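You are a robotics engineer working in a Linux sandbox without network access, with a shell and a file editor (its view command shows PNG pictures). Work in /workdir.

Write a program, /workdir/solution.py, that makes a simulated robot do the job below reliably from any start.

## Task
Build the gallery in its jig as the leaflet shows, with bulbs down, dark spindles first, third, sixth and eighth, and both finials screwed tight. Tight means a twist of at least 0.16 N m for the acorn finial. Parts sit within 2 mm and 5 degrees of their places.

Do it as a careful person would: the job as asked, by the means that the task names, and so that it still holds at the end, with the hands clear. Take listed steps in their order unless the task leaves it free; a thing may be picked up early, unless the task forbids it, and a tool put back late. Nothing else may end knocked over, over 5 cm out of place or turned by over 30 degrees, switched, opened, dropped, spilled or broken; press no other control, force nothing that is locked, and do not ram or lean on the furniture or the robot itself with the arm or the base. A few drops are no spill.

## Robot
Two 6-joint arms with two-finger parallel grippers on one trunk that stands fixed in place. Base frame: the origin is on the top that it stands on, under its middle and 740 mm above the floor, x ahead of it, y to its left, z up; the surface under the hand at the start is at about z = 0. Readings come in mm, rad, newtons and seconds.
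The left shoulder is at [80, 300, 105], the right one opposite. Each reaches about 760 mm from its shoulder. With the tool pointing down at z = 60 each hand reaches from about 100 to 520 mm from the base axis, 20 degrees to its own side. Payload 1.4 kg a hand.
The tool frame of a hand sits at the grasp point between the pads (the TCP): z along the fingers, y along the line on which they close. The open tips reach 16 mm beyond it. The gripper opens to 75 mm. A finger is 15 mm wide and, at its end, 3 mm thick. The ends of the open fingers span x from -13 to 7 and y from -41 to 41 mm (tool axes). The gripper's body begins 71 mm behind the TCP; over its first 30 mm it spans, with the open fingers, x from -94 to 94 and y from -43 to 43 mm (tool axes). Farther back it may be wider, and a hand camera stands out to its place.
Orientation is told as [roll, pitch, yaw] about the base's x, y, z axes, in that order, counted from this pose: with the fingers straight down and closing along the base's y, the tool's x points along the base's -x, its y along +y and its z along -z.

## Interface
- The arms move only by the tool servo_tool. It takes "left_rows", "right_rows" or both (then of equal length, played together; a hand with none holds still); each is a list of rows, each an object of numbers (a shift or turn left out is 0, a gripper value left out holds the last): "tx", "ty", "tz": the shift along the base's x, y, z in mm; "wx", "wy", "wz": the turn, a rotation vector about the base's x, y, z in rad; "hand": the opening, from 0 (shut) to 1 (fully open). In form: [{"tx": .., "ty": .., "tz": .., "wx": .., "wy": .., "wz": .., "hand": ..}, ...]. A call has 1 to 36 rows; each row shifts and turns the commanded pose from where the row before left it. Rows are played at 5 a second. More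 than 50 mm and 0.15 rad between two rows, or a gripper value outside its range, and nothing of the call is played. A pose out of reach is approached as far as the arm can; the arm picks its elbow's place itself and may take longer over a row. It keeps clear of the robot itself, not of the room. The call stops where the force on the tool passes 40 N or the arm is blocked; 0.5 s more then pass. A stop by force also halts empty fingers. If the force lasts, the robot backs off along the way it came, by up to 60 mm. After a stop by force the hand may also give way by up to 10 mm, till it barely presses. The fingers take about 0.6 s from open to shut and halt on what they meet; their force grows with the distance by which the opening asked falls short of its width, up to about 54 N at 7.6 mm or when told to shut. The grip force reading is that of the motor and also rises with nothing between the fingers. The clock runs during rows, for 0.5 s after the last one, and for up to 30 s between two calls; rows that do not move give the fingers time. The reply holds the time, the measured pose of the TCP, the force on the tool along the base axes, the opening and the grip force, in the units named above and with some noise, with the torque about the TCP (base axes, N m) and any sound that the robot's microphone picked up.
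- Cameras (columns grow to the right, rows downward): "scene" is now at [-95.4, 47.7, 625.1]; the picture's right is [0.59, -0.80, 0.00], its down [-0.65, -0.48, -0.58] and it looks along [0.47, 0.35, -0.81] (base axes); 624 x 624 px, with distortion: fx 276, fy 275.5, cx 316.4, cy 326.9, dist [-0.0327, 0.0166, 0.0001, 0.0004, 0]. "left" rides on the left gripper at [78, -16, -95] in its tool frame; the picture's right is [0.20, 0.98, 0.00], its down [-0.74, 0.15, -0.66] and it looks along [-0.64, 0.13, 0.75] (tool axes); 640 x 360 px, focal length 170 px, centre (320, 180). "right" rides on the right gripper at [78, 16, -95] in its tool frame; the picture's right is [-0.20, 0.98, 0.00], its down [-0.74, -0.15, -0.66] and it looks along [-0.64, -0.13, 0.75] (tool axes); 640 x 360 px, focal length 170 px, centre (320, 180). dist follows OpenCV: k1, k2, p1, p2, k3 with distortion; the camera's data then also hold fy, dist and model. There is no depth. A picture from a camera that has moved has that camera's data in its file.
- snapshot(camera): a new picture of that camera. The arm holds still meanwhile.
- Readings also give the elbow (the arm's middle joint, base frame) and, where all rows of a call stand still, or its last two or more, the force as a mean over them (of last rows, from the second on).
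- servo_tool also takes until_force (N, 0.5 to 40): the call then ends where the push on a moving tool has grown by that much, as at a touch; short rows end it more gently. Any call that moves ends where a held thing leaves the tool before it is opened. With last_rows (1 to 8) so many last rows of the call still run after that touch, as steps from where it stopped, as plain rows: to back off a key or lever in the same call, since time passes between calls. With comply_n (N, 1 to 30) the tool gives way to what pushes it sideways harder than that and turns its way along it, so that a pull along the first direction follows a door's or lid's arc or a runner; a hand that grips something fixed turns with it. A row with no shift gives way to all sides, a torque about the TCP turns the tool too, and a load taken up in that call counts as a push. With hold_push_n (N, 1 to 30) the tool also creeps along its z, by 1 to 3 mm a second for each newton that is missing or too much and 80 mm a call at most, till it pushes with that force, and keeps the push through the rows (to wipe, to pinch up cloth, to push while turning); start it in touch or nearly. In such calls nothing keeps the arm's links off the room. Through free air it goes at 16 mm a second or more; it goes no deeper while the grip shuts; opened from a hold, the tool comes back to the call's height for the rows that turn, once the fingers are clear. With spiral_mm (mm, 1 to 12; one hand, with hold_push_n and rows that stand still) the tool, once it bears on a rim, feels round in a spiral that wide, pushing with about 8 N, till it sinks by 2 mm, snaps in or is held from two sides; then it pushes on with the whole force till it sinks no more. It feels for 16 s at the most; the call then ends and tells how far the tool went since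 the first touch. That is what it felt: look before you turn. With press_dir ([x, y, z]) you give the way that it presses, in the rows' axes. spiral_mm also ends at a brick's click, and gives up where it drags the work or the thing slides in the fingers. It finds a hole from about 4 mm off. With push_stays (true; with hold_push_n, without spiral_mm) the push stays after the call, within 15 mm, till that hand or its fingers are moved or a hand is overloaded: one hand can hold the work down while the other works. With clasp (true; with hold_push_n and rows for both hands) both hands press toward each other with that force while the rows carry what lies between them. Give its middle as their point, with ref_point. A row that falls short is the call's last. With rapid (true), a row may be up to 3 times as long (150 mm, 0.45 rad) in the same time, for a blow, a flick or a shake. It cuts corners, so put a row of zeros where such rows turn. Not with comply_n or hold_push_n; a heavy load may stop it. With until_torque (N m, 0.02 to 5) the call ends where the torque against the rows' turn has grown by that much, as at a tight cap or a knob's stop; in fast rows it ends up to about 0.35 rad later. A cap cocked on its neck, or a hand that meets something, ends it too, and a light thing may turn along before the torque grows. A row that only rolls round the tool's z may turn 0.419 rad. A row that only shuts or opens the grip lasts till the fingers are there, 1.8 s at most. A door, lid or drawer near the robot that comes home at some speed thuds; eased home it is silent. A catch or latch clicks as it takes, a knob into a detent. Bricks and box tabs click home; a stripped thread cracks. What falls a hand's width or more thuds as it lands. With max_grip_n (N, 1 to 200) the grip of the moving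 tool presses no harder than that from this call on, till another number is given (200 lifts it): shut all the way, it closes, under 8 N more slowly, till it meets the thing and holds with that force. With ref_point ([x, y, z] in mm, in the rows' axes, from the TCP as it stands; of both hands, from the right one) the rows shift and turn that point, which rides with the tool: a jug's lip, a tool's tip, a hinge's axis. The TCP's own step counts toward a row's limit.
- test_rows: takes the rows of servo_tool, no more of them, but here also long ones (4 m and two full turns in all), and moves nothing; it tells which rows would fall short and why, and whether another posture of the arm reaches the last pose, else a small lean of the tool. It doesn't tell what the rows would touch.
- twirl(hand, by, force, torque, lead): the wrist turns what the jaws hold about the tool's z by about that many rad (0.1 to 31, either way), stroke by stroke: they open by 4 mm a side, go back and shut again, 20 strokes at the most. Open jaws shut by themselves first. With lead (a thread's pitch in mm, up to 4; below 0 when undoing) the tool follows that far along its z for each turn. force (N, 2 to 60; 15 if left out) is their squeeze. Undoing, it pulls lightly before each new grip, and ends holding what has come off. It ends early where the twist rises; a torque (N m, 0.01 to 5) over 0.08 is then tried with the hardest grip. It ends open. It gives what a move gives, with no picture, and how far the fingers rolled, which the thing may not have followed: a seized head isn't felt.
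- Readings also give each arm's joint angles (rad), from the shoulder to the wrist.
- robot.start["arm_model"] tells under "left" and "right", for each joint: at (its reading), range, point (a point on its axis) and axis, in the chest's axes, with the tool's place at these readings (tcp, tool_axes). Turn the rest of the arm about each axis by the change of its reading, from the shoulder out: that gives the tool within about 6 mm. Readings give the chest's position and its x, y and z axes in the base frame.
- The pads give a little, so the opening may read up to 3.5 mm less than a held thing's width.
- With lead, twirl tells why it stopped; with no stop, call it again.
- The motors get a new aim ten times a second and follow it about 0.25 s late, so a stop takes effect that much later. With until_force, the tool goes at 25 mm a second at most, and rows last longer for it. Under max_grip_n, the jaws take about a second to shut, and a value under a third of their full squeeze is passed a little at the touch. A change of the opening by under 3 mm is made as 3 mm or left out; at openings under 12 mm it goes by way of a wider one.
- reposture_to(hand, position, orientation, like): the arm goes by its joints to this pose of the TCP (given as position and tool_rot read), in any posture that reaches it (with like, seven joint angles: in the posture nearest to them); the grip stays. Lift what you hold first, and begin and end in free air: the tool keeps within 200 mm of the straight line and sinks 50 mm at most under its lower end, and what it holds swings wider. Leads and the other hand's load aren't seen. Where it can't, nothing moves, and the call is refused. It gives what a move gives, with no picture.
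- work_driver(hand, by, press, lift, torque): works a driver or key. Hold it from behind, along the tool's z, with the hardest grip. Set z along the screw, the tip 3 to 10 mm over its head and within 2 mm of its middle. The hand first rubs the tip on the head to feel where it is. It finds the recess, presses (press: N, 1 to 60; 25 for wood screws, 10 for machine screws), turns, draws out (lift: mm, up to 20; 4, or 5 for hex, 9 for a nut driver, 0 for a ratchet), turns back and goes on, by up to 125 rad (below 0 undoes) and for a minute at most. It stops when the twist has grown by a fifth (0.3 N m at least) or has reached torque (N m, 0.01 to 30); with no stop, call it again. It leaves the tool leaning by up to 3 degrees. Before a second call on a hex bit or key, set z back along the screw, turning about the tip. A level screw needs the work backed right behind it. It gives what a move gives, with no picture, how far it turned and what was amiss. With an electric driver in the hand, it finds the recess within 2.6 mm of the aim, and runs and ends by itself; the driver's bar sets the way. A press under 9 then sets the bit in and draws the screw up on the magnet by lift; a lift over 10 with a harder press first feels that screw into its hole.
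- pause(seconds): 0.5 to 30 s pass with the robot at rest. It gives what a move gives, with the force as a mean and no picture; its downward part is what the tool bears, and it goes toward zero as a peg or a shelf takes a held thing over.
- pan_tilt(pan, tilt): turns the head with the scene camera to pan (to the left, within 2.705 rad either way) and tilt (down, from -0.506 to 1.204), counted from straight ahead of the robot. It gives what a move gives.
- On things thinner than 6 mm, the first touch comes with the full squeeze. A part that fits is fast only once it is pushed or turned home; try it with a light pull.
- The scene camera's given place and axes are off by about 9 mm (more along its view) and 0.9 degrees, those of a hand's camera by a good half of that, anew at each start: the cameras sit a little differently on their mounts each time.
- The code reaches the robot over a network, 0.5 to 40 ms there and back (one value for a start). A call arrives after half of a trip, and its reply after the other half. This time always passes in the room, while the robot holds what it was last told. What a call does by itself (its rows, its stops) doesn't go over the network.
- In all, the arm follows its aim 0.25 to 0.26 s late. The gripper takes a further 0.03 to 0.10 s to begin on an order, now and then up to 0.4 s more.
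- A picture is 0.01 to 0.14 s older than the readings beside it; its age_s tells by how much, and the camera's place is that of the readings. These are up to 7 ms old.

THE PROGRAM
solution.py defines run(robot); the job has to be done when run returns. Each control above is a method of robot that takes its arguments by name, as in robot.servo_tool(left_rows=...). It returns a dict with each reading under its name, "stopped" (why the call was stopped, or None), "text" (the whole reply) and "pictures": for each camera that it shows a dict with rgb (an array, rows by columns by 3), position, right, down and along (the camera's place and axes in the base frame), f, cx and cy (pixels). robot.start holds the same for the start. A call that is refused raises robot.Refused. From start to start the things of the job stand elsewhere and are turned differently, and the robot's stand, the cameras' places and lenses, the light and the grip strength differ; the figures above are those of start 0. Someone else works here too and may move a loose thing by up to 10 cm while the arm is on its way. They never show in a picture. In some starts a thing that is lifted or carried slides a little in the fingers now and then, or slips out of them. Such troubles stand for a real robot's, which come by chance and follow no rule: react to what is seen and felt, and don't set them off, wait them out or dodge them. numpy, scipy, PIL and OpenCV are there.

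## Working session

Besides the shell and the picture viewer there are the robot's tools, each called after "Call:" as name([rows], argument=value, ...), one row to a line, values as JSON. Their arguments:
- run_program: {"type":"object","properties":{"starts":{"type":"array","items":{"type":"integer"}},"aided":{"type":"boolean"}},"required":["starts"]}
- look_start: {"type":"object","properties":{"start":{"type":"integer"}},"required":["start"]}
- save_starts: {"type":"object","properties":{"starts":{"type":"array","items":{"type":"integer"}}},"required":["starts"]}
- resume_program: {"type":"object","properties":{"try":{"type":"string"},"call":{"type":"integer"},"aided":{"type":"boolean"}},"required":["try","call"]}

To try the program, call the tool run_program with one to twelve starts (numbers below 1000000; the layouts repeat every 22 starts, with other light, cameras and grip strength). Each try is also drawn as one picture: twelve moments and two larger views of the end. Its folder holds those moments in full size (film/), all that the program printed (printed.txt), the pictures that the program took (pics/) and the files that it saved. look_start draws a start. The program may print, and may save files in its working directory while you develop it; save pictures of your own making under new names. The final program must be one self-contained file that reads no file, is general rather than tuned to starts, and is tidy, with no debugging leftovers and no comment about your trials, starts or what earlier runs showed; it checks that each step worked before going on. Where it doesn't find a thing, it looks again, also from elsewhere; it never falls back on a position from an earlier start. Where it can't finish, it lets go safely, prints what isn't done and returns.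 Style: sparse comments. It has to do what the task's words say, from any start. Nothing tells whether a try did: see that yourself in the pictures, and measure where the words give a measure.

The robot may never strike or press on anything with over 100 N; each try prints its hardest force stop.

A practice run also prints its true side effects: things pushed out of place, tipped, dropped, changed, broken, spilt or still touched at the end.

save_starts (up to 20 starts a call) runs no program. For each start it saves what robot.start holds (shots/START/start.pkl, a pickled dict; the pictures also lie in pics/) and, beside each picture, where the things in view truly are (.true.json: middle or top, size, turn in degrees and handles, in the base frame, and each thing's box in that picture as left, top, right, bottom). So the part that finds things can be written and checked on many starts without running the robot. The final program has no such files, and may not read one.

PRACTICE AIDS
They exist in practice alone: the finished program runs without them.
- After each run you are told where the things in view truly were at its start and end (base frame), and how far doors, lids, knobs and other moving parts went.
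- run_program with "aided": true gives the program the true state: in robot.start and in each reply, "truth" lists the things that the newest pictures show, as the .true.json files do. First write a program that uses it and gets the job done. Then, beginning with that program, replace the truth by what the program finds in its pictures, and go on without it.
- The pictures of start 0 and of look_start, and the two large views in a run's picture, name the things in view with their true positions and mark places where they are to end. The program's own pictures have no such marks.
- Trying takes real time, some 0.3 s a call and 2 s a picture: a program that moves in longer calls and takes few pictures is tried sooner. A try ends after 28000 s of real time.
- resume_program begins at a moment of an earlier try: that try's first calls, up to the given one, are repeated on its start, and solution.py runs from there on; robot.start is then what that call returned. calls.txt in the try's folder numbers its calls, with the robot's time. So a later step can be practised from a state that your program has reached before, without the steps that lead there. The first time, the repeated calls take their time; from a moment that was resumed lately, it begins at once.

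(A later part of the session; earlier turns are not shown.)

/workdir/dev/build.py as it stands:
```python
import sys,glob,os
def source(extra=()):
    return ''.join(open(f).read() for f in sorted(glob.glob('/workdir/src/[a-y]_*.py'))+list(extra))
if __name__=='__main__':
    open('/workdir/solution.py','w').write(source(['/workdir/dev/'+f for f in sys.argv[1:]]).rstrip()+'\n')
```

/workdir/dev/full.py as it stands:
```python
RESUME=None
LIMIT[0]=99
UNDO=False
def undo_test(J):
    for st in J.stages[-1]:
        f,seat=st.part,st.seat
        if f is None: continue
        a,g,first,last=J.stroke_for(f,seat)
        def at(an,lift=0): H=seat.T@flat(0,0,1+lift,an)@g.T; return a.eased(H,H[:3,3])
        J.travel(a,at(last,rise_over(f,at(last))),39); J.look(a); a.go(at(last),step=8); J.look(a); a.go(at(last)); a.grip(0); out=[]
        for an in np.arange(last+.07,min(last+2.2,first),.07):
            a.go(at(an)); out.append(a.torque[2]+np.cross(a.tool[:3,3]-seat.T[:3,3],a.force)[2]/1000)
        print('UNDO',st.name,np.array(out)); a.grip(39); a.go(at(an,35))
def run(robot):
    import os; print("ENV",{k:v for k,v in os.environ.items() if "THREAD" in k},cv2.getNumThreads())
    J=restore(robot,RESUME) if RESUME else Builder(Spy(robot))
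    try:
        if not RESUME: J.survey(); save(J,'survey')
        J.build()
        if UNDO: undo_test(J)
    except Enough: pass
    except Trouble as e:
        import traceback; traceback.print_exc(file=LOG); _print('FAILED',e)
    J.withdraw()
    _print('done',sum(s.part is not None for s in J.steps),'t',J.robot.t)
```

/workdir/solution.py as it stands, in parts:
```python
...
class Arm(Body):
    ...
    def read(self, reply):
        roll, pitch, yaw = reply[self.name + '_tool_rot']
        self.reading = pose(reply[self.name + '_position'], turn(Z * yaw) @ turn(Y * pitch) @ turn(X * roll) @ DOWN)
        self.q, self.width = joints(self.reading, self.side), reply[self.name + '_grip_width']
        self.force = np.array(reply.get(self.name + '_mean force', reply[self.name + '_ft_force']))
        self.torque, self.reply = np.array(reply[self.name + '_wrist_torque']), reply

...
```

Call:
run_program(starts=[55,101])

```text
start 55: the program ran to its end; ended at 1352 s after 983 calls; force stops 0; side effects: none; picture: runs/044_start55/film.png
truly, at the start (base frame, mm): gallery jig middle [355.0, 321.0, 18.0], turned 1.0 degrees; gallery foot rail middle [318.0, 516.0, 62.0], turned 0.0 degrees; gallery top rail middle [318.0, 591.0, 17.0], turned 0.0 degrees; end post middle [187.0, 736.0, 39.0], turned 29.0 degrees; end post middle [350.0, 642.0, 39.0], turned -174.0 degrees; dark spindle middle [239.0, 88.0, 51.0], turned -91.0 degrees; dark spindle middle [294.0, 87.0, 51.0], turned -91.0 degrees; dark spindle middle [349.0, 86.0, 51.0], turned -91.0 degrees; dark spindle middle [404.0, 85.0, 51.0], turned -91.0 degrees; pale spindle middle [238.0, 13.0, 51.0], turned -91.0 degrees; pale spindle middle [293.0, 12.0, 51.0], turned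 -91.0 degrees; pale spindle middle [348.0, 11.0, 51.0], turned -91.0 degrees; pale spindle middle [403.0, 10.0, 51.0], turned -91.0 degrees; acorn finial middle [381.0, 696.0, 25.0], turned -54.0 degrees; acorn finial middle [453.0, 648.0, 25.0], turned -85.0 degrees; gallery leaflet middle [630.0, 303.0, 133.0], turned -90.0 degrees
truly, at the end (base frame, mm): gallery jig middle [355.0, 321.0, 18.0], turned 1.0 degrees; gallery foot rail middle [355.0, 321.0, 79.0], turned 1.0 degrees; gallery top rail middle [355.0, 321.0, 114.0], turned 1.0 degrees; end post middle [229.0, 319.0, 76.0], turned -7.0 degrees; end post middle [482.0, 324.0, 76.0], turned 135.0 degrees; dark spindle middle [453.0, 323.0, 76.0], turned -48.0 degrees; dark spindle middle [397.0, 322.0, 76.0], turned -41.0 degrees; dark spindle middle [313.0, 320.0, 76.0], turned -44.0 degrees; dark spindle middle [257.0, 319.0, 76.0], turned -42.0 degrees; pale spindle middle [425.0, 322.0, 76.0], turned -17.0 degrees; pale spindle middle [369.0, 321.0, 76.0], turned -31.0 degrees; pale spindle middle [341.0, 321.0, 76.0], turned -39.0 degrees; pale spindle middle [285.0, 320.0, 76.0], turned -28.0 degrees; acorn finial middle [482.0, 323.0, 138.0], turned 92.0 degrees; acorn finial middle [228.0, 319.0, 138.0], turned 100.0 degrees; left gallery parts board middle [317.0, 611.0, 5.0], turned -90.0 degrees
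truly, parts that move: vice jaw slides from 0 (shut) to 80 (open) mm: -0 at the start, -0 to -0 on the way, -0 at the end; vice screw bar turns from 0 (shut) to 200 (open) degrees: -0 at the start, -0 to -0 on the way, -0 at the end
done 14 t 1351.8

start 101: the program ran to its end; ended at 1267 s after 889 calls; force stops 0; side effects: none; picture: runs/044_start101/film.png
truly, at the start (base frame, mm): gallery jig middle [335.0, 330.0, 18.0], turned -90.0 degrees; gallery foot rail middle [335.0, 550.0, 62.0], turned 0.0 degrees; gallery top rail middle [384.0, 638.0, 17.0], turned 177.0 degrees; end post middle [245.0, 750.0, 39.0], turned 179.0 degrees; end post middle [347.0, 697.0, 39.0], turned -173.0 degrees; dark spindle middle [235.0, 90.0, 51.0], turned -90.0 degrees; dark spindle middle [290.0, 90.0, 51.0], turned -90.0 degrees; dark spindle middle [345.0, 90.0, 51.0], turned -90.0 degrees; dark spindle middle [400.0, 90.0, 51.0], turned -90.0 degrees; pale spindle middle [235.0, 15.0, 51.0], turned -90.0 degrees; pale spindle middle [290.0, 15.0, 51.0], turned -90.0 degrees; pale spindle middle [345.0, 15.0, 51.0], turned -90.0 degrees; pale spindle middle [400.0, 15.0, 51.0], turned -90.0 degrees; acorn finial middle [439.0, 734.0, 25.0], turned 87.0 degrees; acorn finial middle [490.0, 764.0, 25.0], turned 111.0 degrees; gallery leaflet middle [625.0, 330.0, 133.0], turned -90.0 degrees
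truly, at the end (base frame, mm): gallery jig middle [335.0, 330.0, 18.0], turned -90.0 degrees; gallery foot rail middle [335.0, 330.0, 79.0], turned 90.0 degrees; gallery top rail middle [335.0, 329.0, 114.0], turned -90.0 degrees; end post middle [334.0, 203.0, 76.0], turned 54.0 degrees; end post middle [335.0, 456.0, 76.0], turned -163.0 degrees; dark spindle middle [335.0, 428.0, 76.0], turned -75.0 degrees; dark spindle middle [335.0, 372.0, 76.0], turned -30.0 degrees; dark spindle middle [335.0, 288.0, 76.0], turned -60.0 degrees; dark spindle middle [335.0, 232.0, 76.0], turned -77.0 degrees; pale spindle middle [335.0, 400.0, 76.0], turned 60.0 degrees; pale spindle middle [335.0, 344.0, 76.0], turned -46.0 degrees; pale spindle middle [335.0, 316.0, 76.0], turned -46.0 degrees; pale spindle middle [335.0, 260.0, 76.0], turned -45.0 degrees; acorn finial middle [335.0, 457.0, 138.0], turned -80.0 degrees; acorn finial middle [335.0, 203.0, 138.0], turned -98.0 degrees; left gallery parts board middle [335.0, 645.0, 5.0], turned -90.0 degrees
truly, parts that move: vice jaw slides from 0 (shut) to 80 (open) mm: -0 at the start, -0 to -0 on the way, -0 at the end; vice screw bar turns from 0 (shut) to 200 (open) degrees: -0 at the start, -0 to -0 on the way, -0 at the end
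done 14 t 1267.2
```

```bash
cd /workdir && ls runs | tail -8 && wc -l src/*.py && grep -h "SEEKOVER\|FALSE\|Trying\|INSPECT" runs/044_start*/log.txt | head -80
```

```text
041_start315
042_start315
043_start101
043_start120
043_start46
043_start55
044_start101
044_start55
   249 src/a_geometry.py
   117 src/b_kinematics.py
   216 src/c_vision.py
   247 src/d_world.py
   128 src/e_arm.py
   171 src/f_planner.py
   169 src/g_search.py
   203 src/h_scout.py
   360 src/i_hands.py
   198 src/j_builder.py
    11 src/z_run.py
  2069 total
SEEKOVER foot rail highest 9 views 3 21 22 21 -> lost
SEEKOVER foot rail highest 9 views 3 88 87 84 -> [ 0.73 -0.51  0.  ]
SEEKOVER spindle highest 9 views 3 27 40 47 -> lost
SEEKOVER spindle highest 9 views 3 84 84 83 -> [ 0.17 -0.36  0.01]
SEEKOVER spindle highest 9 views 3 15 36 38 -> lost
SEEKOVER spindle highest 9 views 3 88 88 86 -> [ 0.17 -0.64  0.01]
SEEKOVER spindle highest 9 views 3 23 42 41 -> lost
SEEKOVER spindle highest 9 views 3 79 78 79 -> [ 0.08 -1.59  0.  ]
SEEKOVER post highest 86 views 3 36 37 39 46 44 38 30 30 32 21 23 26 28 21 20 24 22 24 -> lost
SEEKOVER post highest 86 views 3 78 79 79 55 46 44 55 44 44 45 49 45 37 34 28 23 23 26 -> [ 0.32 -0.78  0.01]
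SEEKOVER post highest 86 views 3 48 48 43 49 52 45 45 37 35 36 34 32 30 20 23 24 22 25 -> lost
SEEKOVER post highest 86 views 3 77 78 79 79 73 67 53 47 42 37 40 40 42 33 29 30 22 26 -> [ 0.3  -0.21  0.01]
INSPECT fl 0.4 -0.3 | s1 0.3 0.3 | s2 0.4 0.1 | s3 0.2 0.0 | s4 0.5 0.0 | s5 0.5 -0.1 | s6 0.6 -0.1 | s7 0.3 0.1 | s8 0.5 -0.2 | e1 0.5 0.6 | e2 0.2 0.8 | tl - | f1 - | f2 -
SEEKOVER top rail highest 26 views 3 53 52 50 37 28 29 -> lost
SEEKOVER top rail highest 26 views 3 72 83 83 48 52 53 -> [0.15 0.54 0.02]
SEEKOVER finial highest 4 views 3 24 25 -> lost
SEEKOVER finial highest 4 views 3 82 85 -> [0.46 0.11 0.01]
SEEKOVER finial highest 4 views 3 21 26 -> lost
Trying again: the finial is not where it was.
SEEKOVER finial highest 4 views 3 86 86 -> [0.24 0.11 0.  ]
INSPECT fl 0.4 -0.4 | s1 0.3 0.4 | s2 0.4 0.3 | s3 0.2 0.3 | s4 0.4 0.2 | s5 0.4 0.2 | s6 0.4 0.2 | s7 0.3 0.3 | s8 0.3 0.2 | e1 0.5 0.8 | e2 0.2 1.0 | tl 1.3 0.4 | f1 0.5 1.0 | f2 0.6 0.4
SEEKOVER foot rail highest 9 views 3 18 20 19 -> lost
SEEKOVER foot rail highest 9 views 3 94 95 94 -> [0.62 0.13 0.01]
SEEKOVER spindle highest 9 views 3 42 45 48 -> lost
SEEKOVER spindle highest 9 views 3 89 92 92 -> [ 0.32 -0.72  0.01]
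SEEKOVER spindle highest 9 views 3 29 40 45 -> lost
SEEKOVER spindle highest 9 views 3 91 90 90 -> [ 0.33 -0.35  0.01]
SEEKOVER spindle highest 9 views 3 51 50 59 -> lost
SEEKOVER spindle highest 9 views 3 86 87 87 -> [0.48 0.04 0.01]
SEEKOVER post highest 86 views 3 48 43 48 46 46 45 48 48 41 38 45 41 40 41 36 35 35 35 -> lost
SEEKOVER post highest 86 views 3 84 85 84 82 64 54 48 53 59 63 62 61 46 44 37 37 39 37 -> [ 0.53 -0.74  0.  ]
SEEKOVER post highest 86 views 3 43 44 42 40 42 43 45 43 43 41 40 37 39 38 30 36 33 32 -> lost
SEEKOVER post highest 86 views 3 77 75 77 70 76 60 54 50 47 48 45 45 40 46 45 38 32 40 -> [0.18 1.14 0.01]
INSPECT fl 0.4 -0.1 | s1 0.5 0.3 | s2 0.7 0.3 | s3 0.9 0.3 | s4 0.4 0.3 | s5 0.5 0.3 | s6 0.4 0.3 | s7 0.3 0.2 | s8 0.5 0.0 | e1 1.9 0.1 | e2 0.7 0.2 | tl - | f1 - | f2 -
SEEKOVER top rail highest 26 views 3 31 35 31 29 34 34 -> lost
SEEKOVER top rail highest 26 views 3 76 76 63 64 43 34 -> [ 0.66 -0.02  0.01]
SEEKOVER finial highest 4 views 3 46 55 -> lost
SEEKOVER finial highest 4 views 3 85 85 -> [0.12 0.14 0.  ]
SEEKOVER finial highest 4 views 3 47 60 -> lost
SEEKOVER finial highest 4 views 3 81 84 -> [1.38 0.63 0.  ]
INSPECT fl 0.4 -0.1 | s1 0.5 0.3 | s2 0.6 0.3 | s3 0.7 0.4 | s4 0.4 0.3 | s5 0.5 0.3 | s6 0.5 0.4 | s7 0.3 0.3 | s8 0.5 0.2 | e1 1.3 0.6 | e2 0.7 1.0 | tl 1.2 -0.0 | f1 0.8 1.3 | f2 1.5 1.0
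```

```bash
cd /workdir && diff -r /tmp/src_b40 src | grep -v "^Only" | head -300
```

```text
diff -r /tmp/src_b40/a_geometry.py src/a_geometry.py
4c4
< from itertools import product
---
> from itertools import combinations, product
diff -r /tmp/src_b40/d_world.py src/d_world.py
12a13
>     blanks = ()  # where it was looked for in vain
diff -r /tmp/src_b40/h_scout.py src/h_scout.py
20,23c20,24
<     """Free poses of a hand that points at a spot, the best first."""
<     for more, share, tilt in product((0, 50, 100), (1, 0.6, 0.3, 0), np.arange(0.25, 1.05, 0.1)):
<         R = turn(Z * (heading(spot - base_of(arm.side)) + aside * share)) @ turn(Y * -tilt) @ DOWN
<         H = pose(spot - R[:, 2] * (more + max(distance, (110 - spot[2]) / np.cos(tilt))), R)
---
>     """Free poses of a hand that points at a spot, or else beyond it, the best first."""
>     bearing = heading(spot - base_of(arm.side))
>     for beyond, more, share, tilt in product((0, 50, 100), (0, 50, 100), (1, 0.6, 0.3, 0), np.arange(0.25, 1.05, 0.1)):
>         R, aim = turn(Z * (bearing + aside * share)) @ turn(Y * -tilt) @ DOWN, spot + turn(Z * bearing) @ X * beyond
>         H = pose(aim - R[:, 2] * (more + max(distance, (110 - spot[2]) / np.cos(tilt))), R)
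135c136,137
<         refused, small = [], thing.kind in SMALL
---
>         refused = [around(a, 25) for a, b in combinations(thing.blanks, 2) if norm(a - b) < 25]
>         small = thing.kind in SMALL
diff -r /tmp/src_b40/i_hands.py src/i_hands.py
3c3
< HOVER, FLEX, FAINT = 14, 0.8, 0.55
---
> HOVER, FLEX, FAINT, HANGING = 14, 0.8, 0.55, 10
29c29
<         return known and thing.arm is None and (np.abs(self.misfit(thing)) < (3.5, 2.5, 0.08)).all()
---
>         return known and thing.arm is None and np.less(self.misfit(thing), (3.5, 2.5, 0.08)).all()
142a143
>             thing.blanks += (thing.last_seen,)
274c275
<         cov = doubt(0.5, 1.5 + max(left, 0) / 2, tilt, yaw) if seat.entry else resting(thing.shape, seat.T, 2)
---
>         cov = doubt(0.5, 1.5 + np.clip(left, 0, HANGING) / 2, tilt, yaw) if seat.entry else resting(thing.shape, seat.T, 2)
281a283,284
>         elif left > HANGING:
>             self.seek_over(thing, seat, left)
284a288,316
>     def seek_over(self, thing, seat, highest):
>         """Looks whether a thing that came free so high over a seat has slid home, or hangs on its way there."""
>         world, small = self.world, thing.kind in SMALL
> 
>         def hang(height):
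>             loose = min(height, 5) / thing.shape.radius / 2
>             world.put(thing, shifted(seat.T, Z * height), doubt(0.6, 2, 0.01 + loose, 1e-4 if small else 0.004), on=seat.on)
>             thing.sunk = seat.entry - height
> 
>         hang(highest)
>         views = self.peek(self.active, thing.middle - Z * highest / 2, (-0.9, 0, 0.9), 130 if small else 190)
>         thing.lose()
>         trials = [(SEEN, world.remember())]
>         for height in np.linspace(0, highest, int(highest / 5 + 1.5)):
>             hang(height)
>             score = rating(sight for view in views for sight in world.review(view, [thing]).values())
>             if height == 0 or seat.misfit(thing)[1] > 4:
>                 trials.append((score - 0.05 * (height > 0), world.remember()))
>             world.recall(trials[0][1])
>         world.recall(max(trials, key=lambda trial: trial[0])[1])
> 
>     def recover(self, thing, seat):
>         """Finds a lost thing: at its seat if it was lost there, else on the table."""
>         off = thing.last_seen - carry(seat.T, thing.shape.middle)
>         if norm(off[:2]) < 15:
>             self.seek_over(thing, seat, np.clip(off[2], 0, seat.entry))
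>         if thing.T is None:
>             self.locate(thing)
> 
302c334
<                     self.locate(thing)
---
>                     self.recover(thing, seat)
```

```bash
cd /workdir && cp -r src /tmp/src_b45 && python dev/build.py devlib.py exp_base.py full.py && python -c "import ast;ast.parse(open('solution.py').read())" && wc -l solution.py && df -h /workdir | tail -1 && cat dev/brief.py | head -40
```

```text
2239 solution.py
/dev/vda        252G   15G   67G  19% /
import sys,re,glob
for d in sorted(sum([glob.glob('/workdir/runs/%s*'%a) for a in sys.argv[1:]],[])):
    print('==',d.split('/')[-1]); L=open(d+'/log.txt').read().split('\n'); n=0; out=[]; looks=0; prev=''
    for l in L:
        if l.startswith('    press'): n+=1
        elif l.startswith('  look'): looks+=1
        elif l.startswith('PLAN'):
            m=re.match(r'PLAN (\w+).*lean (\d+) (\w+) tilt (\S+).*(direct|STOP)',l); out.append('\n' if m[1][:2] in('fi',) else ''); out.append(' %s%s%s t%s%s'%(m[1][:2],'~' if int(m[2])>8 else '','R' if m[3]=='right' else '',m[4],' STOP' if m[5]=='STOP' else '')); n=looks=0
        elif l.startswith('LETGO'):
            m=re.match(r'LETGO .* left (\S+) (.*) match (\S+)',l); out.append(' p%d l%d%s m%s;'%(n,looks,' LEFT '+m[1] if float(m[1])>1.2 else '',m[3][2:]))
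        elif l.startswith('   screw'): prev=(prev+' '+l.split('twist ')[1][:4])[-20:]
        elif l.startswith('CHECKPOINT finial'): out.append(' tw'+prev)
        elif l.startswith('CHECKPOINT survey'): out.append(' survey '+l.split('survey')[1])
        elif l.startswith('BIAS'): out.append(' b'+l[5:])
        elif l.startswith('STROKE'): out.append(' '+l[7:])
        elif l.startswith('INSPECT'):
            v=re.findall(r'(-?\d+\.\d) (-?\d+\.\d)',l); out.append(' INSPECT n%d max %.1f %.1f'%(len(v),max(float(a) for a,b in v),max(abs(float(b)) for a,b in v)))
        elif l.startswith(('Trying','VERIFY','   no way','   slow','UNDO','Traceback','<run')) or re.match(r'  \[\d+\]',l): out.append('\n  ! '+l.strip()[:200]+'\n')
    print(re.sub('\n+','\n',''.join(out)))
```

Call:
run_program(starts=[400,401,402,403,404,405,406,407,408,409,410])

```text
start 400: the program ran to its end; ended at 1171 s after 822 calls; force stops 0; side effects: none; picture: runs/045_start400/film.png
truly, at the start (base frame, mm): gallery jig middle [335.0, 330.0, 18.0], turned -90.0 degrees; gallery foot rail middle [335.0, 550.0, 62.0], turned 0.0 degrees; gallery top rail middle [335.0, 625.0, 17.0], turned 0.0 degrees; end post middle [138.0, 676.0, 11.0], turned 110.0 degrees; end post middle [361.0, 670.0, 39.0], turned 121.0 degrees; dark spindle middle [235.0, 90.0, 51.0], turned -90.0 degrees; dark spindle middle [290.0, 90.0, 51.0], turned -90.0 degrees; dark spindle middle [345.0, 90.0, 51.0], turned -90.0 degrees; dark spindle middle [400.0, 90.0, 51.0], turned -90.0 degrees; pale spindle middle [235.0, 15.0, 51.0], turned -90.0 degrees; pale spindle middle [290.0, 15.0, 51.0], turned -90.0 degrees; pale spindle middle [345.0, 15.0, 51.0], turned -90.0 degrees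; pale spindle middle [400.0, 15.0, 51.0], turned -90.0 degrees; acorn finial middle [455.0, 774.0, 25.0], turned 43.0 degrees; acorn finial middle [464.0, 688.0, 25.0], turned -152.0 degrees; gallery leaflet middle [627.0, 344.0, 133.0], turned -90.0 degrees
truly, at the end (base frame, mm): gallery jig middle [335.0, 330.0, 18.0], turned -90.0 degrees; gallery foot rail middle [335.0, 330.0, 79.0], turned 90.0 degrees; gallery top rail middle [335.0, 331.0, 114.0], turned 90.0 degrees; end post middle [335.0, 458.0, 76.0], turned -142.0 degrees; end post middle [335.0, 204.0, 76.0], turned 10.0 degrees; dark spindle middle [335.0, 428.0, 76.0], turned 44.0 degrees; dark spindle middle [335.0, 372.0, 76.0], turned -47.0 degrees; dark spindle middle [335.0, 288.0, 76.0], turned -62.0 degrees; dark spindle middle [335.0, 232.0, 76.0], turned -64.0 degrees; pale spindle middle [335.0, 400.0, 76.0], turned 65.0 degrees; pale spindle middle [335.0, 344.0, 76.0], turned -45.0 degrees; pale spindle middle [335.0, 316.0, 76.0], turned -44.0 degrees; pale spindle middle [335.0, 260.0, 76.0], turned -44.0 degrees; acorn finial middle [335.0, 203.0, 138.0], turned -173.0 degrees; acorn finial middle [335.0, 457.0, 138.0], turned 44.0 degrees; left gallery parts board middle [335.0, 645.0, 5.0], turned -90.0 degrees
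truly, parts that move: vice jaw slides from 0 (shut) to 80 (open) mm: -0 at the start, -0 to -0 on the way, -0 at the end
done 14 t 1171.2

start 401: the program ran to its end; ended at 1349 s after 922 calls; force stops 0; side effects: none; picture: runs/045_start401/film.png
truly, at the start (base frame, mm): gallery jig middle [235.0, 330.0, 18.0], turned -90.0 degrees; gallery foot rail middle [235.0, 550.0, 62.0], turned 0.0 degrees; gallery top rail middle [294.0, 628.0, 17.0], turned 172.0 degrees; end post middle [150.0, 739.0, 39.0], turned -36.0 degrees; end post middle [213.0, 781.0, 39.0], turned 15.0 degrees; dark spindle middle [127.0, 81.0, 51.0], turned -89.0 degrees; dark spindle middle [182.0, 82.0, 51.0], turned -89.0 degrees; dark spindle middle [237.0, 83.0, 51.0], turned -89.0 degrees; dark spindle middle [292.0, 84.0, 51.0], turned -89.0 degrees; pale spindle middle [128.0, 6.0, 51.0], turned -89.0 degrees; pale spindle middle [183.0, 7.0, 51.0], turned -89.0 degrees; pale spindle middle [238.0, 8.0, 51.0], turned -89.0 degrees; pale spindle middle [293.0, 9.0, 51.0], turned -89.0 degrees; acorn finial middle [300.0, 747.0, 25.0], turned 164.0 degrees; acorn finial middle [389.0, 771.0, 25.0], turned 78.0 degrees; gallery leaflet middle [532.0, 303.0, 133.0], turned -90.0 degrees
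truly, at the end (base frame, mm): gallery jig middle [235.0, 330.0, 18.0], turned -90.0 degrees; gallery foot rail middle [235.0, 330.0, 79.0], turned 90.0 degrees; gallery top rail middle [235.0, 330.0, 114.0], turned -90.0 degrees; end post middle [236.0, 457.0, 76.0], turned -50.0 degrees; end post middle [234.0, 203.0, 76.0], turned -123.0 degrees; dark spindle middle [235.0, 428.0, 76.0], turned 74.0 degrees; dark spindle middle [235.0, 372.0, 76.0], turned 105.0 degrees; dark spindle middle [235.0, 288.0, 76.0], turned -44.0 degrees; dark spindle middle [235.0, 232.0, 76.0], turned -47.0 degrees; pale spindle middle [235.0, 400.0, 76.0], turned 75.0 degrees; pale spindle middle [235.0, 344.0, 76.0], turned -30.0 degrees; pale spindle middle [235.0, 316.0, 76.0], turned -30.0 degrees; pale spindle middle [235.0, 260.0, 76.0], turned -45.0 degrees; acorn finial middle [235.0, 457.0, 138.0], turned 2.0 degrees; acorn finial middle [235.0, 203.0, 138.0], turned -152.0 degrees; left gallery parts board middle [235.0, 645.0, 5.0], turned -90.0 degrees
truly, parts that move: vice jaw slides from 0 (shut) to 80 (open) mm: -0 at the start, -0 to -0 on the way, -0 at the end
done 14 t 1348.9

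start 402: the program ran to its end; ended at 1195 s after 825 calls; force stops 0; side effects: none; picture: runs/045_start402/film.png
truly, at the start (base frame, mm): gallery jig middle [335.0, 330.0, 18.0], turned -90.0 degrees; gallery foot rail middle [335.0, 550.0, 62.0], turned 0.0 degrees; gallery top rail middle [335.0, 625.0, 17.0], turned 0.0 degrees; end post middle [218.0, 734.0, 39.0], turned -52.0 degrees; end post middle [374.0, 722.0, 39.0], turned 29.0 degrees; dark spindle middle [235.0, 90.0, 51.0], turned -90.0 degrees; dark spindle middle [290.0, 90.0, 51.0], turned -90.0 degrees; dark spindle middle [345.0, 90.0, 51.0], turned -90.0 degrees; dark spindle middle [400.0, 90.0, 51.0], turned -90.0 degrees; pale spindle middle [235.0, 15.0, 51.0], turned -90.0 degrees; pale spindle middle [290.0, 15.0, 51.0], turned -90.0 degrees; pale spindle middle [345.0, 15.0, 51.0], turned -90.0 degrees; pale spindle middle [400.0, 15.0, 51.0], turned -90.0 degrees; acorn finial middle [528.0, 743.0, 14.0], turned -70.0 degrees; acorn finial middle [450.0, 705.0, 25.0], turned -180.0 degrees; gallery leaflet middle [627.0, 411.0, 133.0], turned -89.0 degrees
truly, at the end (base frame, mm): gallery jig middle [335.0, 330.0, 18.0], turned -90.0 degrees; gallery foot rail middle [335.0, 330.0, 79.0], turned 90.0 degrees; gallery top rail middle [335.0, 330.0, 114.0], turned 90.0 degrees; end post middle [336.0, 457.0, 76.0], turned -55.0 degrees; end post middle [335.0, 203.0, 76.0], turned -100.0 degrees; dark spindle middle [335.0, 428.0, 76.0], turned 44.0 degrees; dark spindle middle [335.0, 372.0, 76.0], turned -45.0 degrees; dark spindle middle [335.0, 288.0, 76.0], turned -61.0 degrees; dark spindle middle [335.0, 233.0, 76.0], turned -57.0 degrees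; pale spindle middle [335.0, 400.0, 76.0], turned -16.0 degrees; pale spindle middle [335.0, 344.0, 76.0], turned -45.0 degrees; pale spindle middle [335.0, 316.0, 76.0], turned -45.0 degrees; pale spindle middle [335.0, 260.0, 76.0], turned -45.0 degrees; acorn finial middle [335.0, 203.0, 138.0], turned 30.0 degrees; acorn finial middle [335.0, 457.0, 138.0], turned 5.0 degrees; left gallery parts board middle [335.0, 645.0, 5.0], turned -90.0 degrees
truly, parts that move: vice jaw slides from 0 (shut) to 80 (open) mm: -0 at the start, -0 to -0 on the way, -0 at the end; vice screw bar turns from 0 (shut) to 200 (open) degrees: -0 at the start, -0 to -0 on the way, -0 at the end
done 14 t 1194.7

start 403: the program ran to its end; ended at 1364 s after 941 calls; force stops 0; side effects: none; picture: runs/045_start403/film.png
truly, at the start (base frame, mm): gallery jig middle [235.0, 330.0, 18.0], turned -90.0 degrees; gallery foot rail middle [235.0, 550.0, 62.0], turned 0.0 degrees; gallery top rail middle [235.0, 625.0, 17.0], turned 0.0 degrees; end post middle [102.0, 831.0, 11.0], turned -171.0 degrees; end post middle [254.0, 781.0, 39.0], turned -116.0 degrees; dark spindle middle [135.0, 90.0, 51.0], turned -90.0 degrees; dark spindle middle [190.0, 90.0, 51.0], turned -90.0 degrees; dark spindle middle [245.0, 90.0, 51.0], turned -90.0 degrees; dark spindle middle [300.0, 90.0, 51.0], turned -90.0 degrees; pale spindle middle [135.0, 15.0, 51.0], turned -90.0 degrees; pale spindle middle [190.0, 15.0, 51.0], turned -90.0 degrees; pale spindle middle [245.0, 15.0, 51.0], turned -90.0 degrees; pale spindle middle [300.0, 15.0, 51.0], turned -90.0 degrees; acorn finial middle [327.0, 821.0, 13.0], turned 134.0 degrees; acorn finial middle [431.0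, 727.0, 12.0], turned -95.0 degrees; gallery leaflet middle [515.0, 356.0, 133.0], turned -90.0 degrees
truly, at the end (base frame, mm): gallery jig middle [235.0, 330.0, 18.0], turned -90.0 degrees; gallery foot rail middle [235.0, 330.0, 79.0], turned 90.0 degrees; gallery top rail middle [235.0, 330.0, 114.0], turned 90.0 degrees; end post middle [234.0, 203.0, 76.0], turned -70.0 degrees; dark spindle middle [235.0, 372.0, 76.0], turned 60.0 degrees; dark spindle middle [235.0, 288.0, 76.0], turned -92.0 degrees; dark spindle middle [235.0, 232.0, 76.0], turned -62.0 degrees; pale spindle middle [235.0, 400.0, 76.0], turned 73.0 degrees; pale spindle middle [235.0, 344.0, 76.0], turned 56.0 degrees; pale spindle middle [235.0, 316.0, 76.0], turned -33.0 degrees; pale spindle middle [235.0, 260.0, 76.0], turned -43.0 degrees; acorn finial middle [235.0, 203.0, 138.0], turned -9.0 degrees; acorn finial middle [235.0, 457.0, 138.0], turned 119.0 degrees; left gallery parts board middle [235.0, 645.0, 5.0], turned -90.0 degrees; gallery leaflet middle [515.0, 356.0, 133.0], turned -90.0 degrees
truly, parts that move: vice jaw slides from 0 (shut) to 80 (open) mm: -0 at the start, -0 to -0 on the way, -0 at the end
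done 14 t 1364.0

start 404: the program ran to its end; ended at 1123 s after 819 calls; force stops 0; side effects: none; picture: runs/045_start404/film.png
truly, at the start (base frame, mm): gallery jig middle [335.0, 330.0, 18.0], turned -90.0 degrees; gallery foot rail middle [295.0, 546.0, 62.0], turned -172.0 degrees; gallery top rail middle [335.0, 625.0, 17.0], turned 0.0 degrees; end post middle [219.0, 722.0, 39.0], turned -121.0 degrees; end post middle [439.0, 786.0, 39.0], turned 58.0 degrees; dark spindle middle [235.0, 90.0, 51.0], turned -90.0 degrees; dark spindle middle [290.0, 90.0, 51.0], turned -90.0 degrees; dark spindle middle [345.0, 90.0, 51.0], turned -90.0 degrees; dark spindle middle [400.0, 90.0, 51.0], turned -90.0 degrees; pale spindle middle [235.0, 15.0, 51.0], turned -90.0 degrees; pale spindle middle [290.0, 15.0, 51.0], turned -90.0 degrees; pale spindle middle [345.0, 15.0, 51.0], turned -90.0 degrees; pale spindle middle [400.0, 15.0, 51.0], turned -90.0 degrees; acorn finial middle [386.0, 768.0, 25.0], turned 4.0 degrees; acorn finial middle [488.0, 745.0, 25.0], turned -140.0 degrees; gallery leaflet middle [631.0, 286.0, 133.0], turned -90.0 degrees
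truly, at the end (base frame, mm): gallery jig middle [335.0, 330.0, 18.0], turned -90.0 degrees; gallery foot rail middle [335.0, 330.0, 79.0], turned -90.0 degrees; gallery top rail middle [335.0, 330.0, 114.0], turned 90.0 degrees; end post middle [336.0, 457.0, 76.0], turned -124.0 degrees; end post middle [334.0, 204.0, 76.0], turned -71.0 degrees; dark spindle middle [335.0, 428.0, 76.0], turned 44.0 degrees; dark spindle middle [335.0, 372.0, 76.0], turned -30.0 degrees; dark spindle middle [335.0, 288.0, 76.0], turned -61.0 degrees; dark spindle middle [335.0, 232.0, 76.0], turned -60.0 degrees; pale spindle middle [335.0, 400.0, 76.0], turned -16.0 degrees; pale spindle middle [335.0, 344.0, 76.0], turned -45.0 degrees; pale spindle middle [335.0, 316.0, 76.0], turned -45.0 degrees; pale spindle middle [335.0, 260.0, 76.0], turned -45.0 degrees; acorn finial middle [335.0, 457.0, 138.0], turned -162.0 degrees; acorn finial middle [335.0, 203.0, 138.0], turned 8.0 degrees; left gallery parts board middle [335.0, 645.0, 5.0], turned -90.0 degrees
truly, parts that move: vice jaw slides from 0 (shut) to 80 (open) mm: -0 at the start, -0 to -0 on the way, -0 at the end; vice screw bar turns from 0 (shut) to 200 (open) degrees: -0 at the start, -0 to -0 on the way, -0 at the end
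done 14 t 1122.6

start 405: the program ran to its end; ended at 1070 s after 716 calls; force stops 0; side effects: none; picture: runs/045_start405/film.png
truly, at the start (base frame, mm): gallery jig middle [235.0, 330.0, 18.0], turned -90.0 degrees; gallery foot rail middle [235.0, 550.0, 62.0], turned 0.0 degrees; gallery top rail middle [235.0, 625.0, 17.0], turned 0.0 degrees; end post middle [149.0, 764.0, 39.0], turned -47.0 degrees; end post middle [247.0, 680.0, 39.0], turned 5.0 degrees; dark spindle middle [135.0, 90.0, 51.0], turned -90.0 degrees; dark spindle middle [190.0, 90.0, 51.0], turned -90.0 degrees; dark spindle middle [245.0, 90.0, 51.0], turned -90.0 degrees; dark spindle middle [300.0, 90.0, 51.0], turned -90.0 degrees; pale spindle middle [135.0, 15.0, 51.0], turned -90.0 degrees; pale spindle middle [190.0, 15.0, 51.0], turned -90.0 degrees; pale spindle middle [245.0, 15.0, 51.0], turned -90.0 degrees; pale spindle middle [300.0, 15.0, 51.0], turned -90.0 degrees; acorn finial middle [349.0, 779.0, 25.0], turned 135.0 degrees; acorn finial middle [350.0, 705.0, 25.0], turned -180.0 degrees; gallery leaflet middle [525.0, 343.0, 133.0], turned -92.0 degrees
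truly, at the end (base frame, mm): gallery jig middle [235.0, 330.0, 18.0], turned -90.0 degrees; gallery foot rail middle [235.0, 331.0, 79.0], turned 90.0 degrees; gallery top rail middle [235.0, 331.0, 114.0], turned 90.0 degrees; end post middle [235.0, 204.0, 76.0], turned 175.0 degrees; end post middle [235.0, 458.0, 76.0], turned 5.0 degrees; dark spindle middle [235.0, 429.0, 76.0], turned 74.0 degrees; dark spindle middle [235.0, 373.0, 76.0], turned 61.0 degrees; dark spindle middle [235.0, 289.0, 76.0], turned -45.0 degrees; dark spindle middle [235.0, 233.0, 76.0], turned -60.0 degrees; pale spindle middle [235.0, 401.0, 76.0], turned 76.0 degrees; pale spindle middle [235.0, 345.0, 76.0], turned -15.0 degrees; pale spindle middle [235.0, 317.0, 76.0], turned -75.0 degrees; pale spindle middle [235.0, 261.0, 76.0], turned -90.0 degrees; acorn finial middle [235.0, 204.0, 138.0], turned -105.0 degrees; acorn finial middle [235.0, 458.0, 138.0], turned 26.0 degrees; left gallery parts board middle [235.0, 645.0, 5.0], turned -90.0 degrees
truly, parts that move: vice jaw slides from 0 (shut) to 80 (open) mm: -0 at the start, -0 to -0 on the way, -0 at the end
done 14 t 1069.7

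start 406: the program ran to its end; ended at 1235 s after 906 calls; force stops 0; side effects: none; picture: runs/045_start406/film.png
truly, at the start (base frame, mm): gallery jig middle [335.0, 330.0, 18.0], turned -90.0 degrees; gallery foot rail middle [335.0, 550.0, 62.0], turned 0.0 degrees; gallery top rail middle [335.0, 625.0, 17.0], turned 0.0 degrees; end post middle [129.0, 681.0, 11.0], turned 91.0 degrees; end post middle [292.0, 755.0, 39.0], turned -150.0 degrees; dark spindle middle [235.0, 90.0, 51.0], turned -90.0 degrees; dark spindle middle [290.0, 90.0, 51.0], turned -90.0 degrees; dark spindle middle [345.0, 90.0, 51.0], turned -90.0 degrees; dark spindle middle [400.0, 90.0, 51.0], turned -90.0 degrees; pale spindle middle [235.0, 15.0, 51.0], turned -90.0 degrees; pale spindle middle [290.0, 15.0, 51.0], turned -90.0 degrees; pale spindle middle [345.0, 15.0, 51.0], turned -90.0 degrees; pale spindle middle [400.0, 15.0, 51.0], turned -90.0 degrees; acorn finial middle [417.0, 730.0, 25.0], turned -121.0 degrees; acorn finial middle [488.0, 749.0, 25.0], turned -172.0 degrees; gallery leaflet middle [619.0, 334.0, 133.0], turned -91.0 degrees
truly, at the end (base frame, mm): gallery jig middle [335.0, 330.0, 18.0], turned -90.0 degrees; gallery foot rail middle [335.0, 330.0, 79.0], turned 90.0 degrees; gallery top rail middle [335.0, 330.0, 114.0], turned 90.0 degrees; end post middle [336.0, 457.0, 76.0], turned 173.0 degrees; end post middle [335.0, 202.0, 76.0], turned 95.0 degrees; dark spindle middle [335.0, 428.0, 76.0], turned 45.0 degrees; dark spindle middle [335.0, 372.0, 76.0], turned -44.0 degrees; dark spindle middle [335.0, 288.0, 76.0], turned -61.0 degrees; dark spindle middle [335.0, 232.0, 76.0], turned -61.0 degrees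; pale spindle middle [335.0, 400.0, 76.0], turned -16.0 degrees; pale spindle middle [335.0, 344.0, 76.0], turned -46.0 degrees; pale spindle middle [335.0, 316.0, 76.0], turned -45.0 degrees; pale spindle middle [335.0, 260.0, 76.0], turned -45.0 degrees; acorn finial middle [335.0, 457.0, 138.0], turned 60.0 degrees; acorn finial middle [335.0, 203.0, 138.0], turned -19.0 degrees; left gallery parts board middle [335.0, 645.0, 5.0], turned -90.0 degrees
truly, parts that move: vice jaw slides from 0 (shut) to 80 (open) mm: -0 at the start, -0 to -0 on the way, -0 at the end; vice screw bar turns from 0 (shut) to 200 (open) degrees: -0 at the start, -0 to -0 on the way, -0 at the end
done 14 t 1235.4

start 407: the program ran to its end; ended at 1190 s after 905 calls; force stops 0; side effects: none; picture: runs/045_start407/film.png
truly, at the start (base frame, mm): gallery jig middle [355.0, 321.0, 18.0], turned 1.0 degrees; gallery foot rail middle [318.0, 516.0, 62.0], turned 0.0 degrees; gallery top rail middle [318.0, 591.0, 17.0], turned 0.0 degrees; end post middle [187.0, 736.0, 39.0], turned 29.0 degrees; end post middle [350.0, 642.0, 39.0], turned -174.0 degrees; dark spindle middle [239.0, 88.0, 51.0], turned -91.0 degrees; dark spindle middle [294.0, 87.0, 51.0], turned -91.0 degrees; dark spindle middle [349.0, 86.0, 51.0], turned -91.0 degrees; dark spindle middle [404.0, 85.0, 51.0], turned -91.0 degrees; pale spindle middle [238.0, 13.0, 51.0], turned -91.0 degrees; pale spindle middle [293.0, 12.0, 51.0], turned -91.0 degrees; pale spindle middle [348.0, 11.0, 51.0], turned -91.0 degrees; pale spindle middle [403.0, 10.0, 51.0], turned -91.0 degrees; acorn finial middle [381.0, 696.0, 25.0], turned -54.0 degrees; acorn finial middle [453.0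, 648.0, 25.0], turned -85.0 degrees; gallery leaflet middle [630.0, 303.0, 133.0], turned -90.0 degrees
truly, at the end (base frame, mm): gallery jig middle [355.0, 321.0, 18.0], turned 1.0 degrees; gallery foot rail middle [355.0, 321.0, 79.0], turned 1.0 degrees; gallery top rail middle [356.0, 321.0, 114.0], turned 1.0 degrees; end post middle [229.0, 318.0, 76.0], turned -5.0 degrees; end post middle [482.0, 324.0, 76.0], turned 136.0 degrees; dark spindle middle [454.0, 323.0, 76.0], turned -42.0 degrees; dark spindle middle [398.0, 322.0, 76.0], turned -37.0 degrees; dark spindle middle [314.0, 320.0, 76.0], turned -42.0 degrees; dark spindle middle [258.0, 319.0, 76.0], turned -36.0 degrees; pale spindle middle [426.0, 322.0, 76.0], turned -19.0 degrees; pale spindle middle [370.0, 321.0, 76.0], turned -19.0 degrees; pale spindle middle [342.0, 321.0, 76.0], turned -42.0 degrees; pale spindle middle [286.0, 320.0, 76.0], turned -21.0 degrees; acorn finial middle [482.0, 323.0, 138.0], turned 108.0 degrees; acorn finial middle [228.0, 318.0, 138.0], turned 99.0 degrees; left gallery parts board middle [317.0, 611.0, 5.0], turned -90.0 degrees
truly, parts that move: vice jaw slides from 0 (shut) to 80 (open) mm: -0 at the start, -0 to -0 on the way, -0 at the end; vice screw bar turns from 0 (shut) to 200 (open) degrees: -0 at the start, -0 to -0 on the way, -0 at the end
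done 14 t 1190.2

start 408: the program ran to its end; ended at 1262 s after 966 calls; force stops 0; side effects: none; picture: runs/045_start408/film.png
truly, at the start (base frame, mm): gallery jig middle [332.0, 115.0, 18.0], turned 165.0 degrees; gallery foot rail middle [318.0, 340.0, 62.0], turned -2.0 degrees; gallery top rail middle [321.0, 415.0, 17.0], turned -2.0 degrees; end post middle [249.0, 571.0, 39.0], turned 53.0 degrees; end post middle [330.0, 553.0, 39.0], turned 100.0 degrees; dark spindle middle [232.0, -139.0, 51.0], turned -90.0 degrees; dark spindle middle [287.0, -139.0, 51.0], turned -90.0 degrees; dark spindle middle [342.0, -139.0, 51.0], turned -90.0 degrees; dark spindle middle [397.0, -140.0, 51.0], turned -90.0 degrees; pale spindle middle [232.0, -214.0, 51.0], turned -90.0 degrees; pale spindle middle [287.0, -214.0, 51.0], turned -90.0 degrees; pale spindle middle [342.0, -214.0, 51.0], turned -90.0 degrees; pale spindle middle [397.0, -215.0, 51.0], turned -90.0 degrees; acorn finial middle [401.0, 538.0, 25.0], turned -28.0 degrees; acorn finial middle [484.0, 482.0, 25.0], turned 90.0 degrees; right gallery parts board middle [332.0, -214.0, 11.0], turned -90.0 degrees
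truly, at the end (base frame, mm): gallery jig middle [332.0, 115.0, 18.0], turned 165.0 degrees; gallery foot rail middle [332.0, 115.0, 79.0], turned -15.0 degrees; gallery top rail middle [333.0, 115.0, 114.0], turned -15.0 degrees; end post middle [455.0, 82.0, 76.0], turned -39.0 degrees; end post middle [210.0, 148.0, 76.0], turned 26.0 degrees; dark spindle middle [427.0, 89.0, 76.0], turned -45.0 degrees; dark spindle middle [373.0, 104.0, 76.0], turned -60.0 degrees; dark spindle middle [292.0, 126.0, 76.0], turned -75.0 degrees; dark spindle middle [238.0, 140.0, 76.0], turned -134.0 degrees; pale spindle middle [400.0, 97.0, 76.0], turned -46.0 degrees; pale spindle middle [346.0, 111.0, 76.0], turned -77.0 degrees; pale spindle middle [319.0, 119.0, 76.0], turned -75.0 degrees; pale spindle middle [265.0, 133.0, 76.0], turned -89.0 degrees; acorn finial middle [455.0, 82.0, 138.0], turned 121.0 degrees; acorn finial middle [210.0, 148.0, 138.0], turned -118.0 degrees; left gallery parts board middle [321.0, 435.0, 5.0], turned -92.0 degrees
done 14 t 1262.2

start 409: the program ran to its end; ended at 1103 s after 776 calls; force stops 0; side effects: none; picture: runs/045_start409/film.png
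truly, at the start (base frame, mm): gallery jig middle [335.0, 330.0, 18.0], turned -90.0 degrees; gallery foot rail middle [335.0, 550.0, 62.0], turned 0.0 degrees; gallery top rail middle [384.0, 638.0, 17.0], turned 177.0 degrees; end post middle [245.0, 750.0, 39.0], turned 179.0 degrees; end post middle [347.0, 697.0, 39.0], turned -173.0 degrees; dark spindle middle [235.0, 90.0, 51.0], turned -90.0 degrees; dark spindle middle [290.0, 90.0, 51.0], turned -90.0 degrees; dark spindle middle [345.0, 90.0, 51.0], turned -90.0 degrees; dark spindle middle [400.0, 90.0, 51.0], turned -90.0 degrees; pale spindle middle [235.0, 15.0, 51.0], turned -90.0 degrees; pale spindle middle [290.0, 15.0, 51.0], turned -90.0 degrees; pale spindle middle [345.0, 15.0, 51.0], turned -90.0 degrees; pale spindle middle [400.0, 15.0, 51.0], turned -90.0 degrees; acorn finial middle [439.0, 734.0, 25.0], turned 87.0 degrees; acorn finial middle [490.0, 764.0, 25.0], turned 111.0 degrees; gallery leaflet middle [625.0, 330.0, 133.0], turned -90.0 degrees
truly, at the end (base frame, mm): gallery jig middle [335.0, 330.0, 18.0], turned -90.0 degrees; gallery foot rail middle [335.0, 330.0, 79.0], turned 90.0 degrees; gallery top rail middle [335.0, 329.0, 114.0], turned -90.0 degrees; end post middle [335.0, 202.0, 76.0], turned 52.0 degrees; end post middle [335.0, 456.0, 76.0], turned -173.0 degrees; dark spindle middle [335.0, 428.0, 76.0], turned -76.0 degrees; dark spindle middle [335.0, 372.0, 76.0], turned -46.0 degrees; dark spindle middle [335.0, 288.0, 76.0], turned -61.0 degrees; dark spindle middle [335.0, 232.0, 76.0], turned -56.0 degrees; pale spindle middle [335.0, 400.0, 76.0], turned -30.0 degrees; pale spindle middle [335.0, 344.0, 76.0], turned -45.0 degrees; pale spindle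 middle [335.0, 316.0, 76.0], turned -46.0 degrees; pale spindle middle [335.0, 260.0, 76.0], turned -46.0 degrees; acorn finial middle [335.0, 457.0, 138.0], turned -82.0 degrees; acorn finial middle [335.0, 203.0, 138.0], turned -96.0 degrees; left gallery parts board middle [335.0, 645.0, 5.0], turned -90.0 degrees
truly, parts that move: vice jaw slides from 0 (shut) to 80 (open) mm: -0 at the start, -0 to -0 on the way, -0 at the end; vice screw bar turns from 0 (shut) to 200 (open) degrees: -0 at the start, -0 to -0 on the way, -0 at the end
done 14 t 1102.5

start 410: the program ran to its end; ended at 1163 s after 853 calls; force stops 0; side effects: none; picture: runs/045_start410/film.png
truly, at the start (base frame, mm): gallery jig middle [335.0, 330.0, 18.0], turned -90.0 degrees; gallery foot rail middle [335.0, 550.0, 62.0], turned 0.0 degrees; gallery top rail middle [335.0, 625.0, 17.0], turned 0.0 degrees; end post middle [174.0, 711.0, 39.0], turned 82.0 degrees; end post middle [491.0, 787.0, 39.0], turned -168.0 degrees; dark spindle middle [235.0, 90.0, 51.0], turned -90.0 degrees; dark spindle middle [290.0, 90.0, 51.0], turned -90.0 degrees; dark spindle middle [345.0, 90.0, 51.0], turned -90.0 degrees; dark spindle middle [400.0, 90.0, 51.0], turned -90.0 degrees; pale spindle middle [235.0, 15.0, 51.0], turned -90.0 degrees; pale spindle middle [290.0, 15.0, 51.0], turned -90.0 degrees; pale spindle middle [345.0, 15.0, 51.0], turned -90.0 degrees; pale spindle middle [400.0, 15.0, 51.0], turned -90.0 degrees; acorn finial middle [396.0, 764.0, 25.0], turned 38.0 degrees; acorn finial middle [490.0, 724.0, 25.0], turned 14.0 degrees; gallery leaflet middle [630.0, 370.0, 133.0], turned -89.0 degrees
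truly, at the end (base frame, mm): gallery jig middle [335.0, 330.0, 18.0], turned -90.0 degrees; gallery foot rail middle [335.0, 330.0, 79.0], turned 90.0 degrees; gallery top rail middle [335.0, 330.0, 114.0], turned 90.0 degrees; end post middle [335.0, 457.0, 76.0], turned 64.0 degrees; end post middle [335.0, 202.0, 76.0], turned 81.0 degrees; dark spindle middle [335.0, 428.0, 76.0], turned 45.0 degrees; dark spindle middle [335.0, 372.0, 76.0], turned -45.0 degrees; dark spindle middle [335.0, 288.0, 76.0], turned -61.0 degrees; dark spindle middle [335.0, 232.0, 76.0], turned -60.0 degrees; pale spindle middle [335.0, 400.0, 76.0], turned -15.0 degrees; pale spindle middle [335.0, 344.0, 76.0], turned -48.0 degrees; pale spindle middle [335.0, 316.0, 76.0], turned -48.0 degrees; pale spindle middle [335.0, 260.0, 76.0], turned -61.0 degrees; acorn finial middle [335.0, 457.0, 138.0], turned -129.0 degrees; acorn finial middle [335.0, 203.0, 138.0], turned 168.0 degrees; left gallery parts board middle [335.0, 645.0, 5.0], turned -90.0 degrees
truly, parts that move: vice jaw slides from 0 (shut) to 80 (open) mm: -0 at the start, -0 to -0 on the way, -0 at the end; vice screw bar turns from 0 (shut) to 200 (open) degrees: -0 at the start, -0 to -0 on the way, -0 at the end
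done 14 t 1162.8
```

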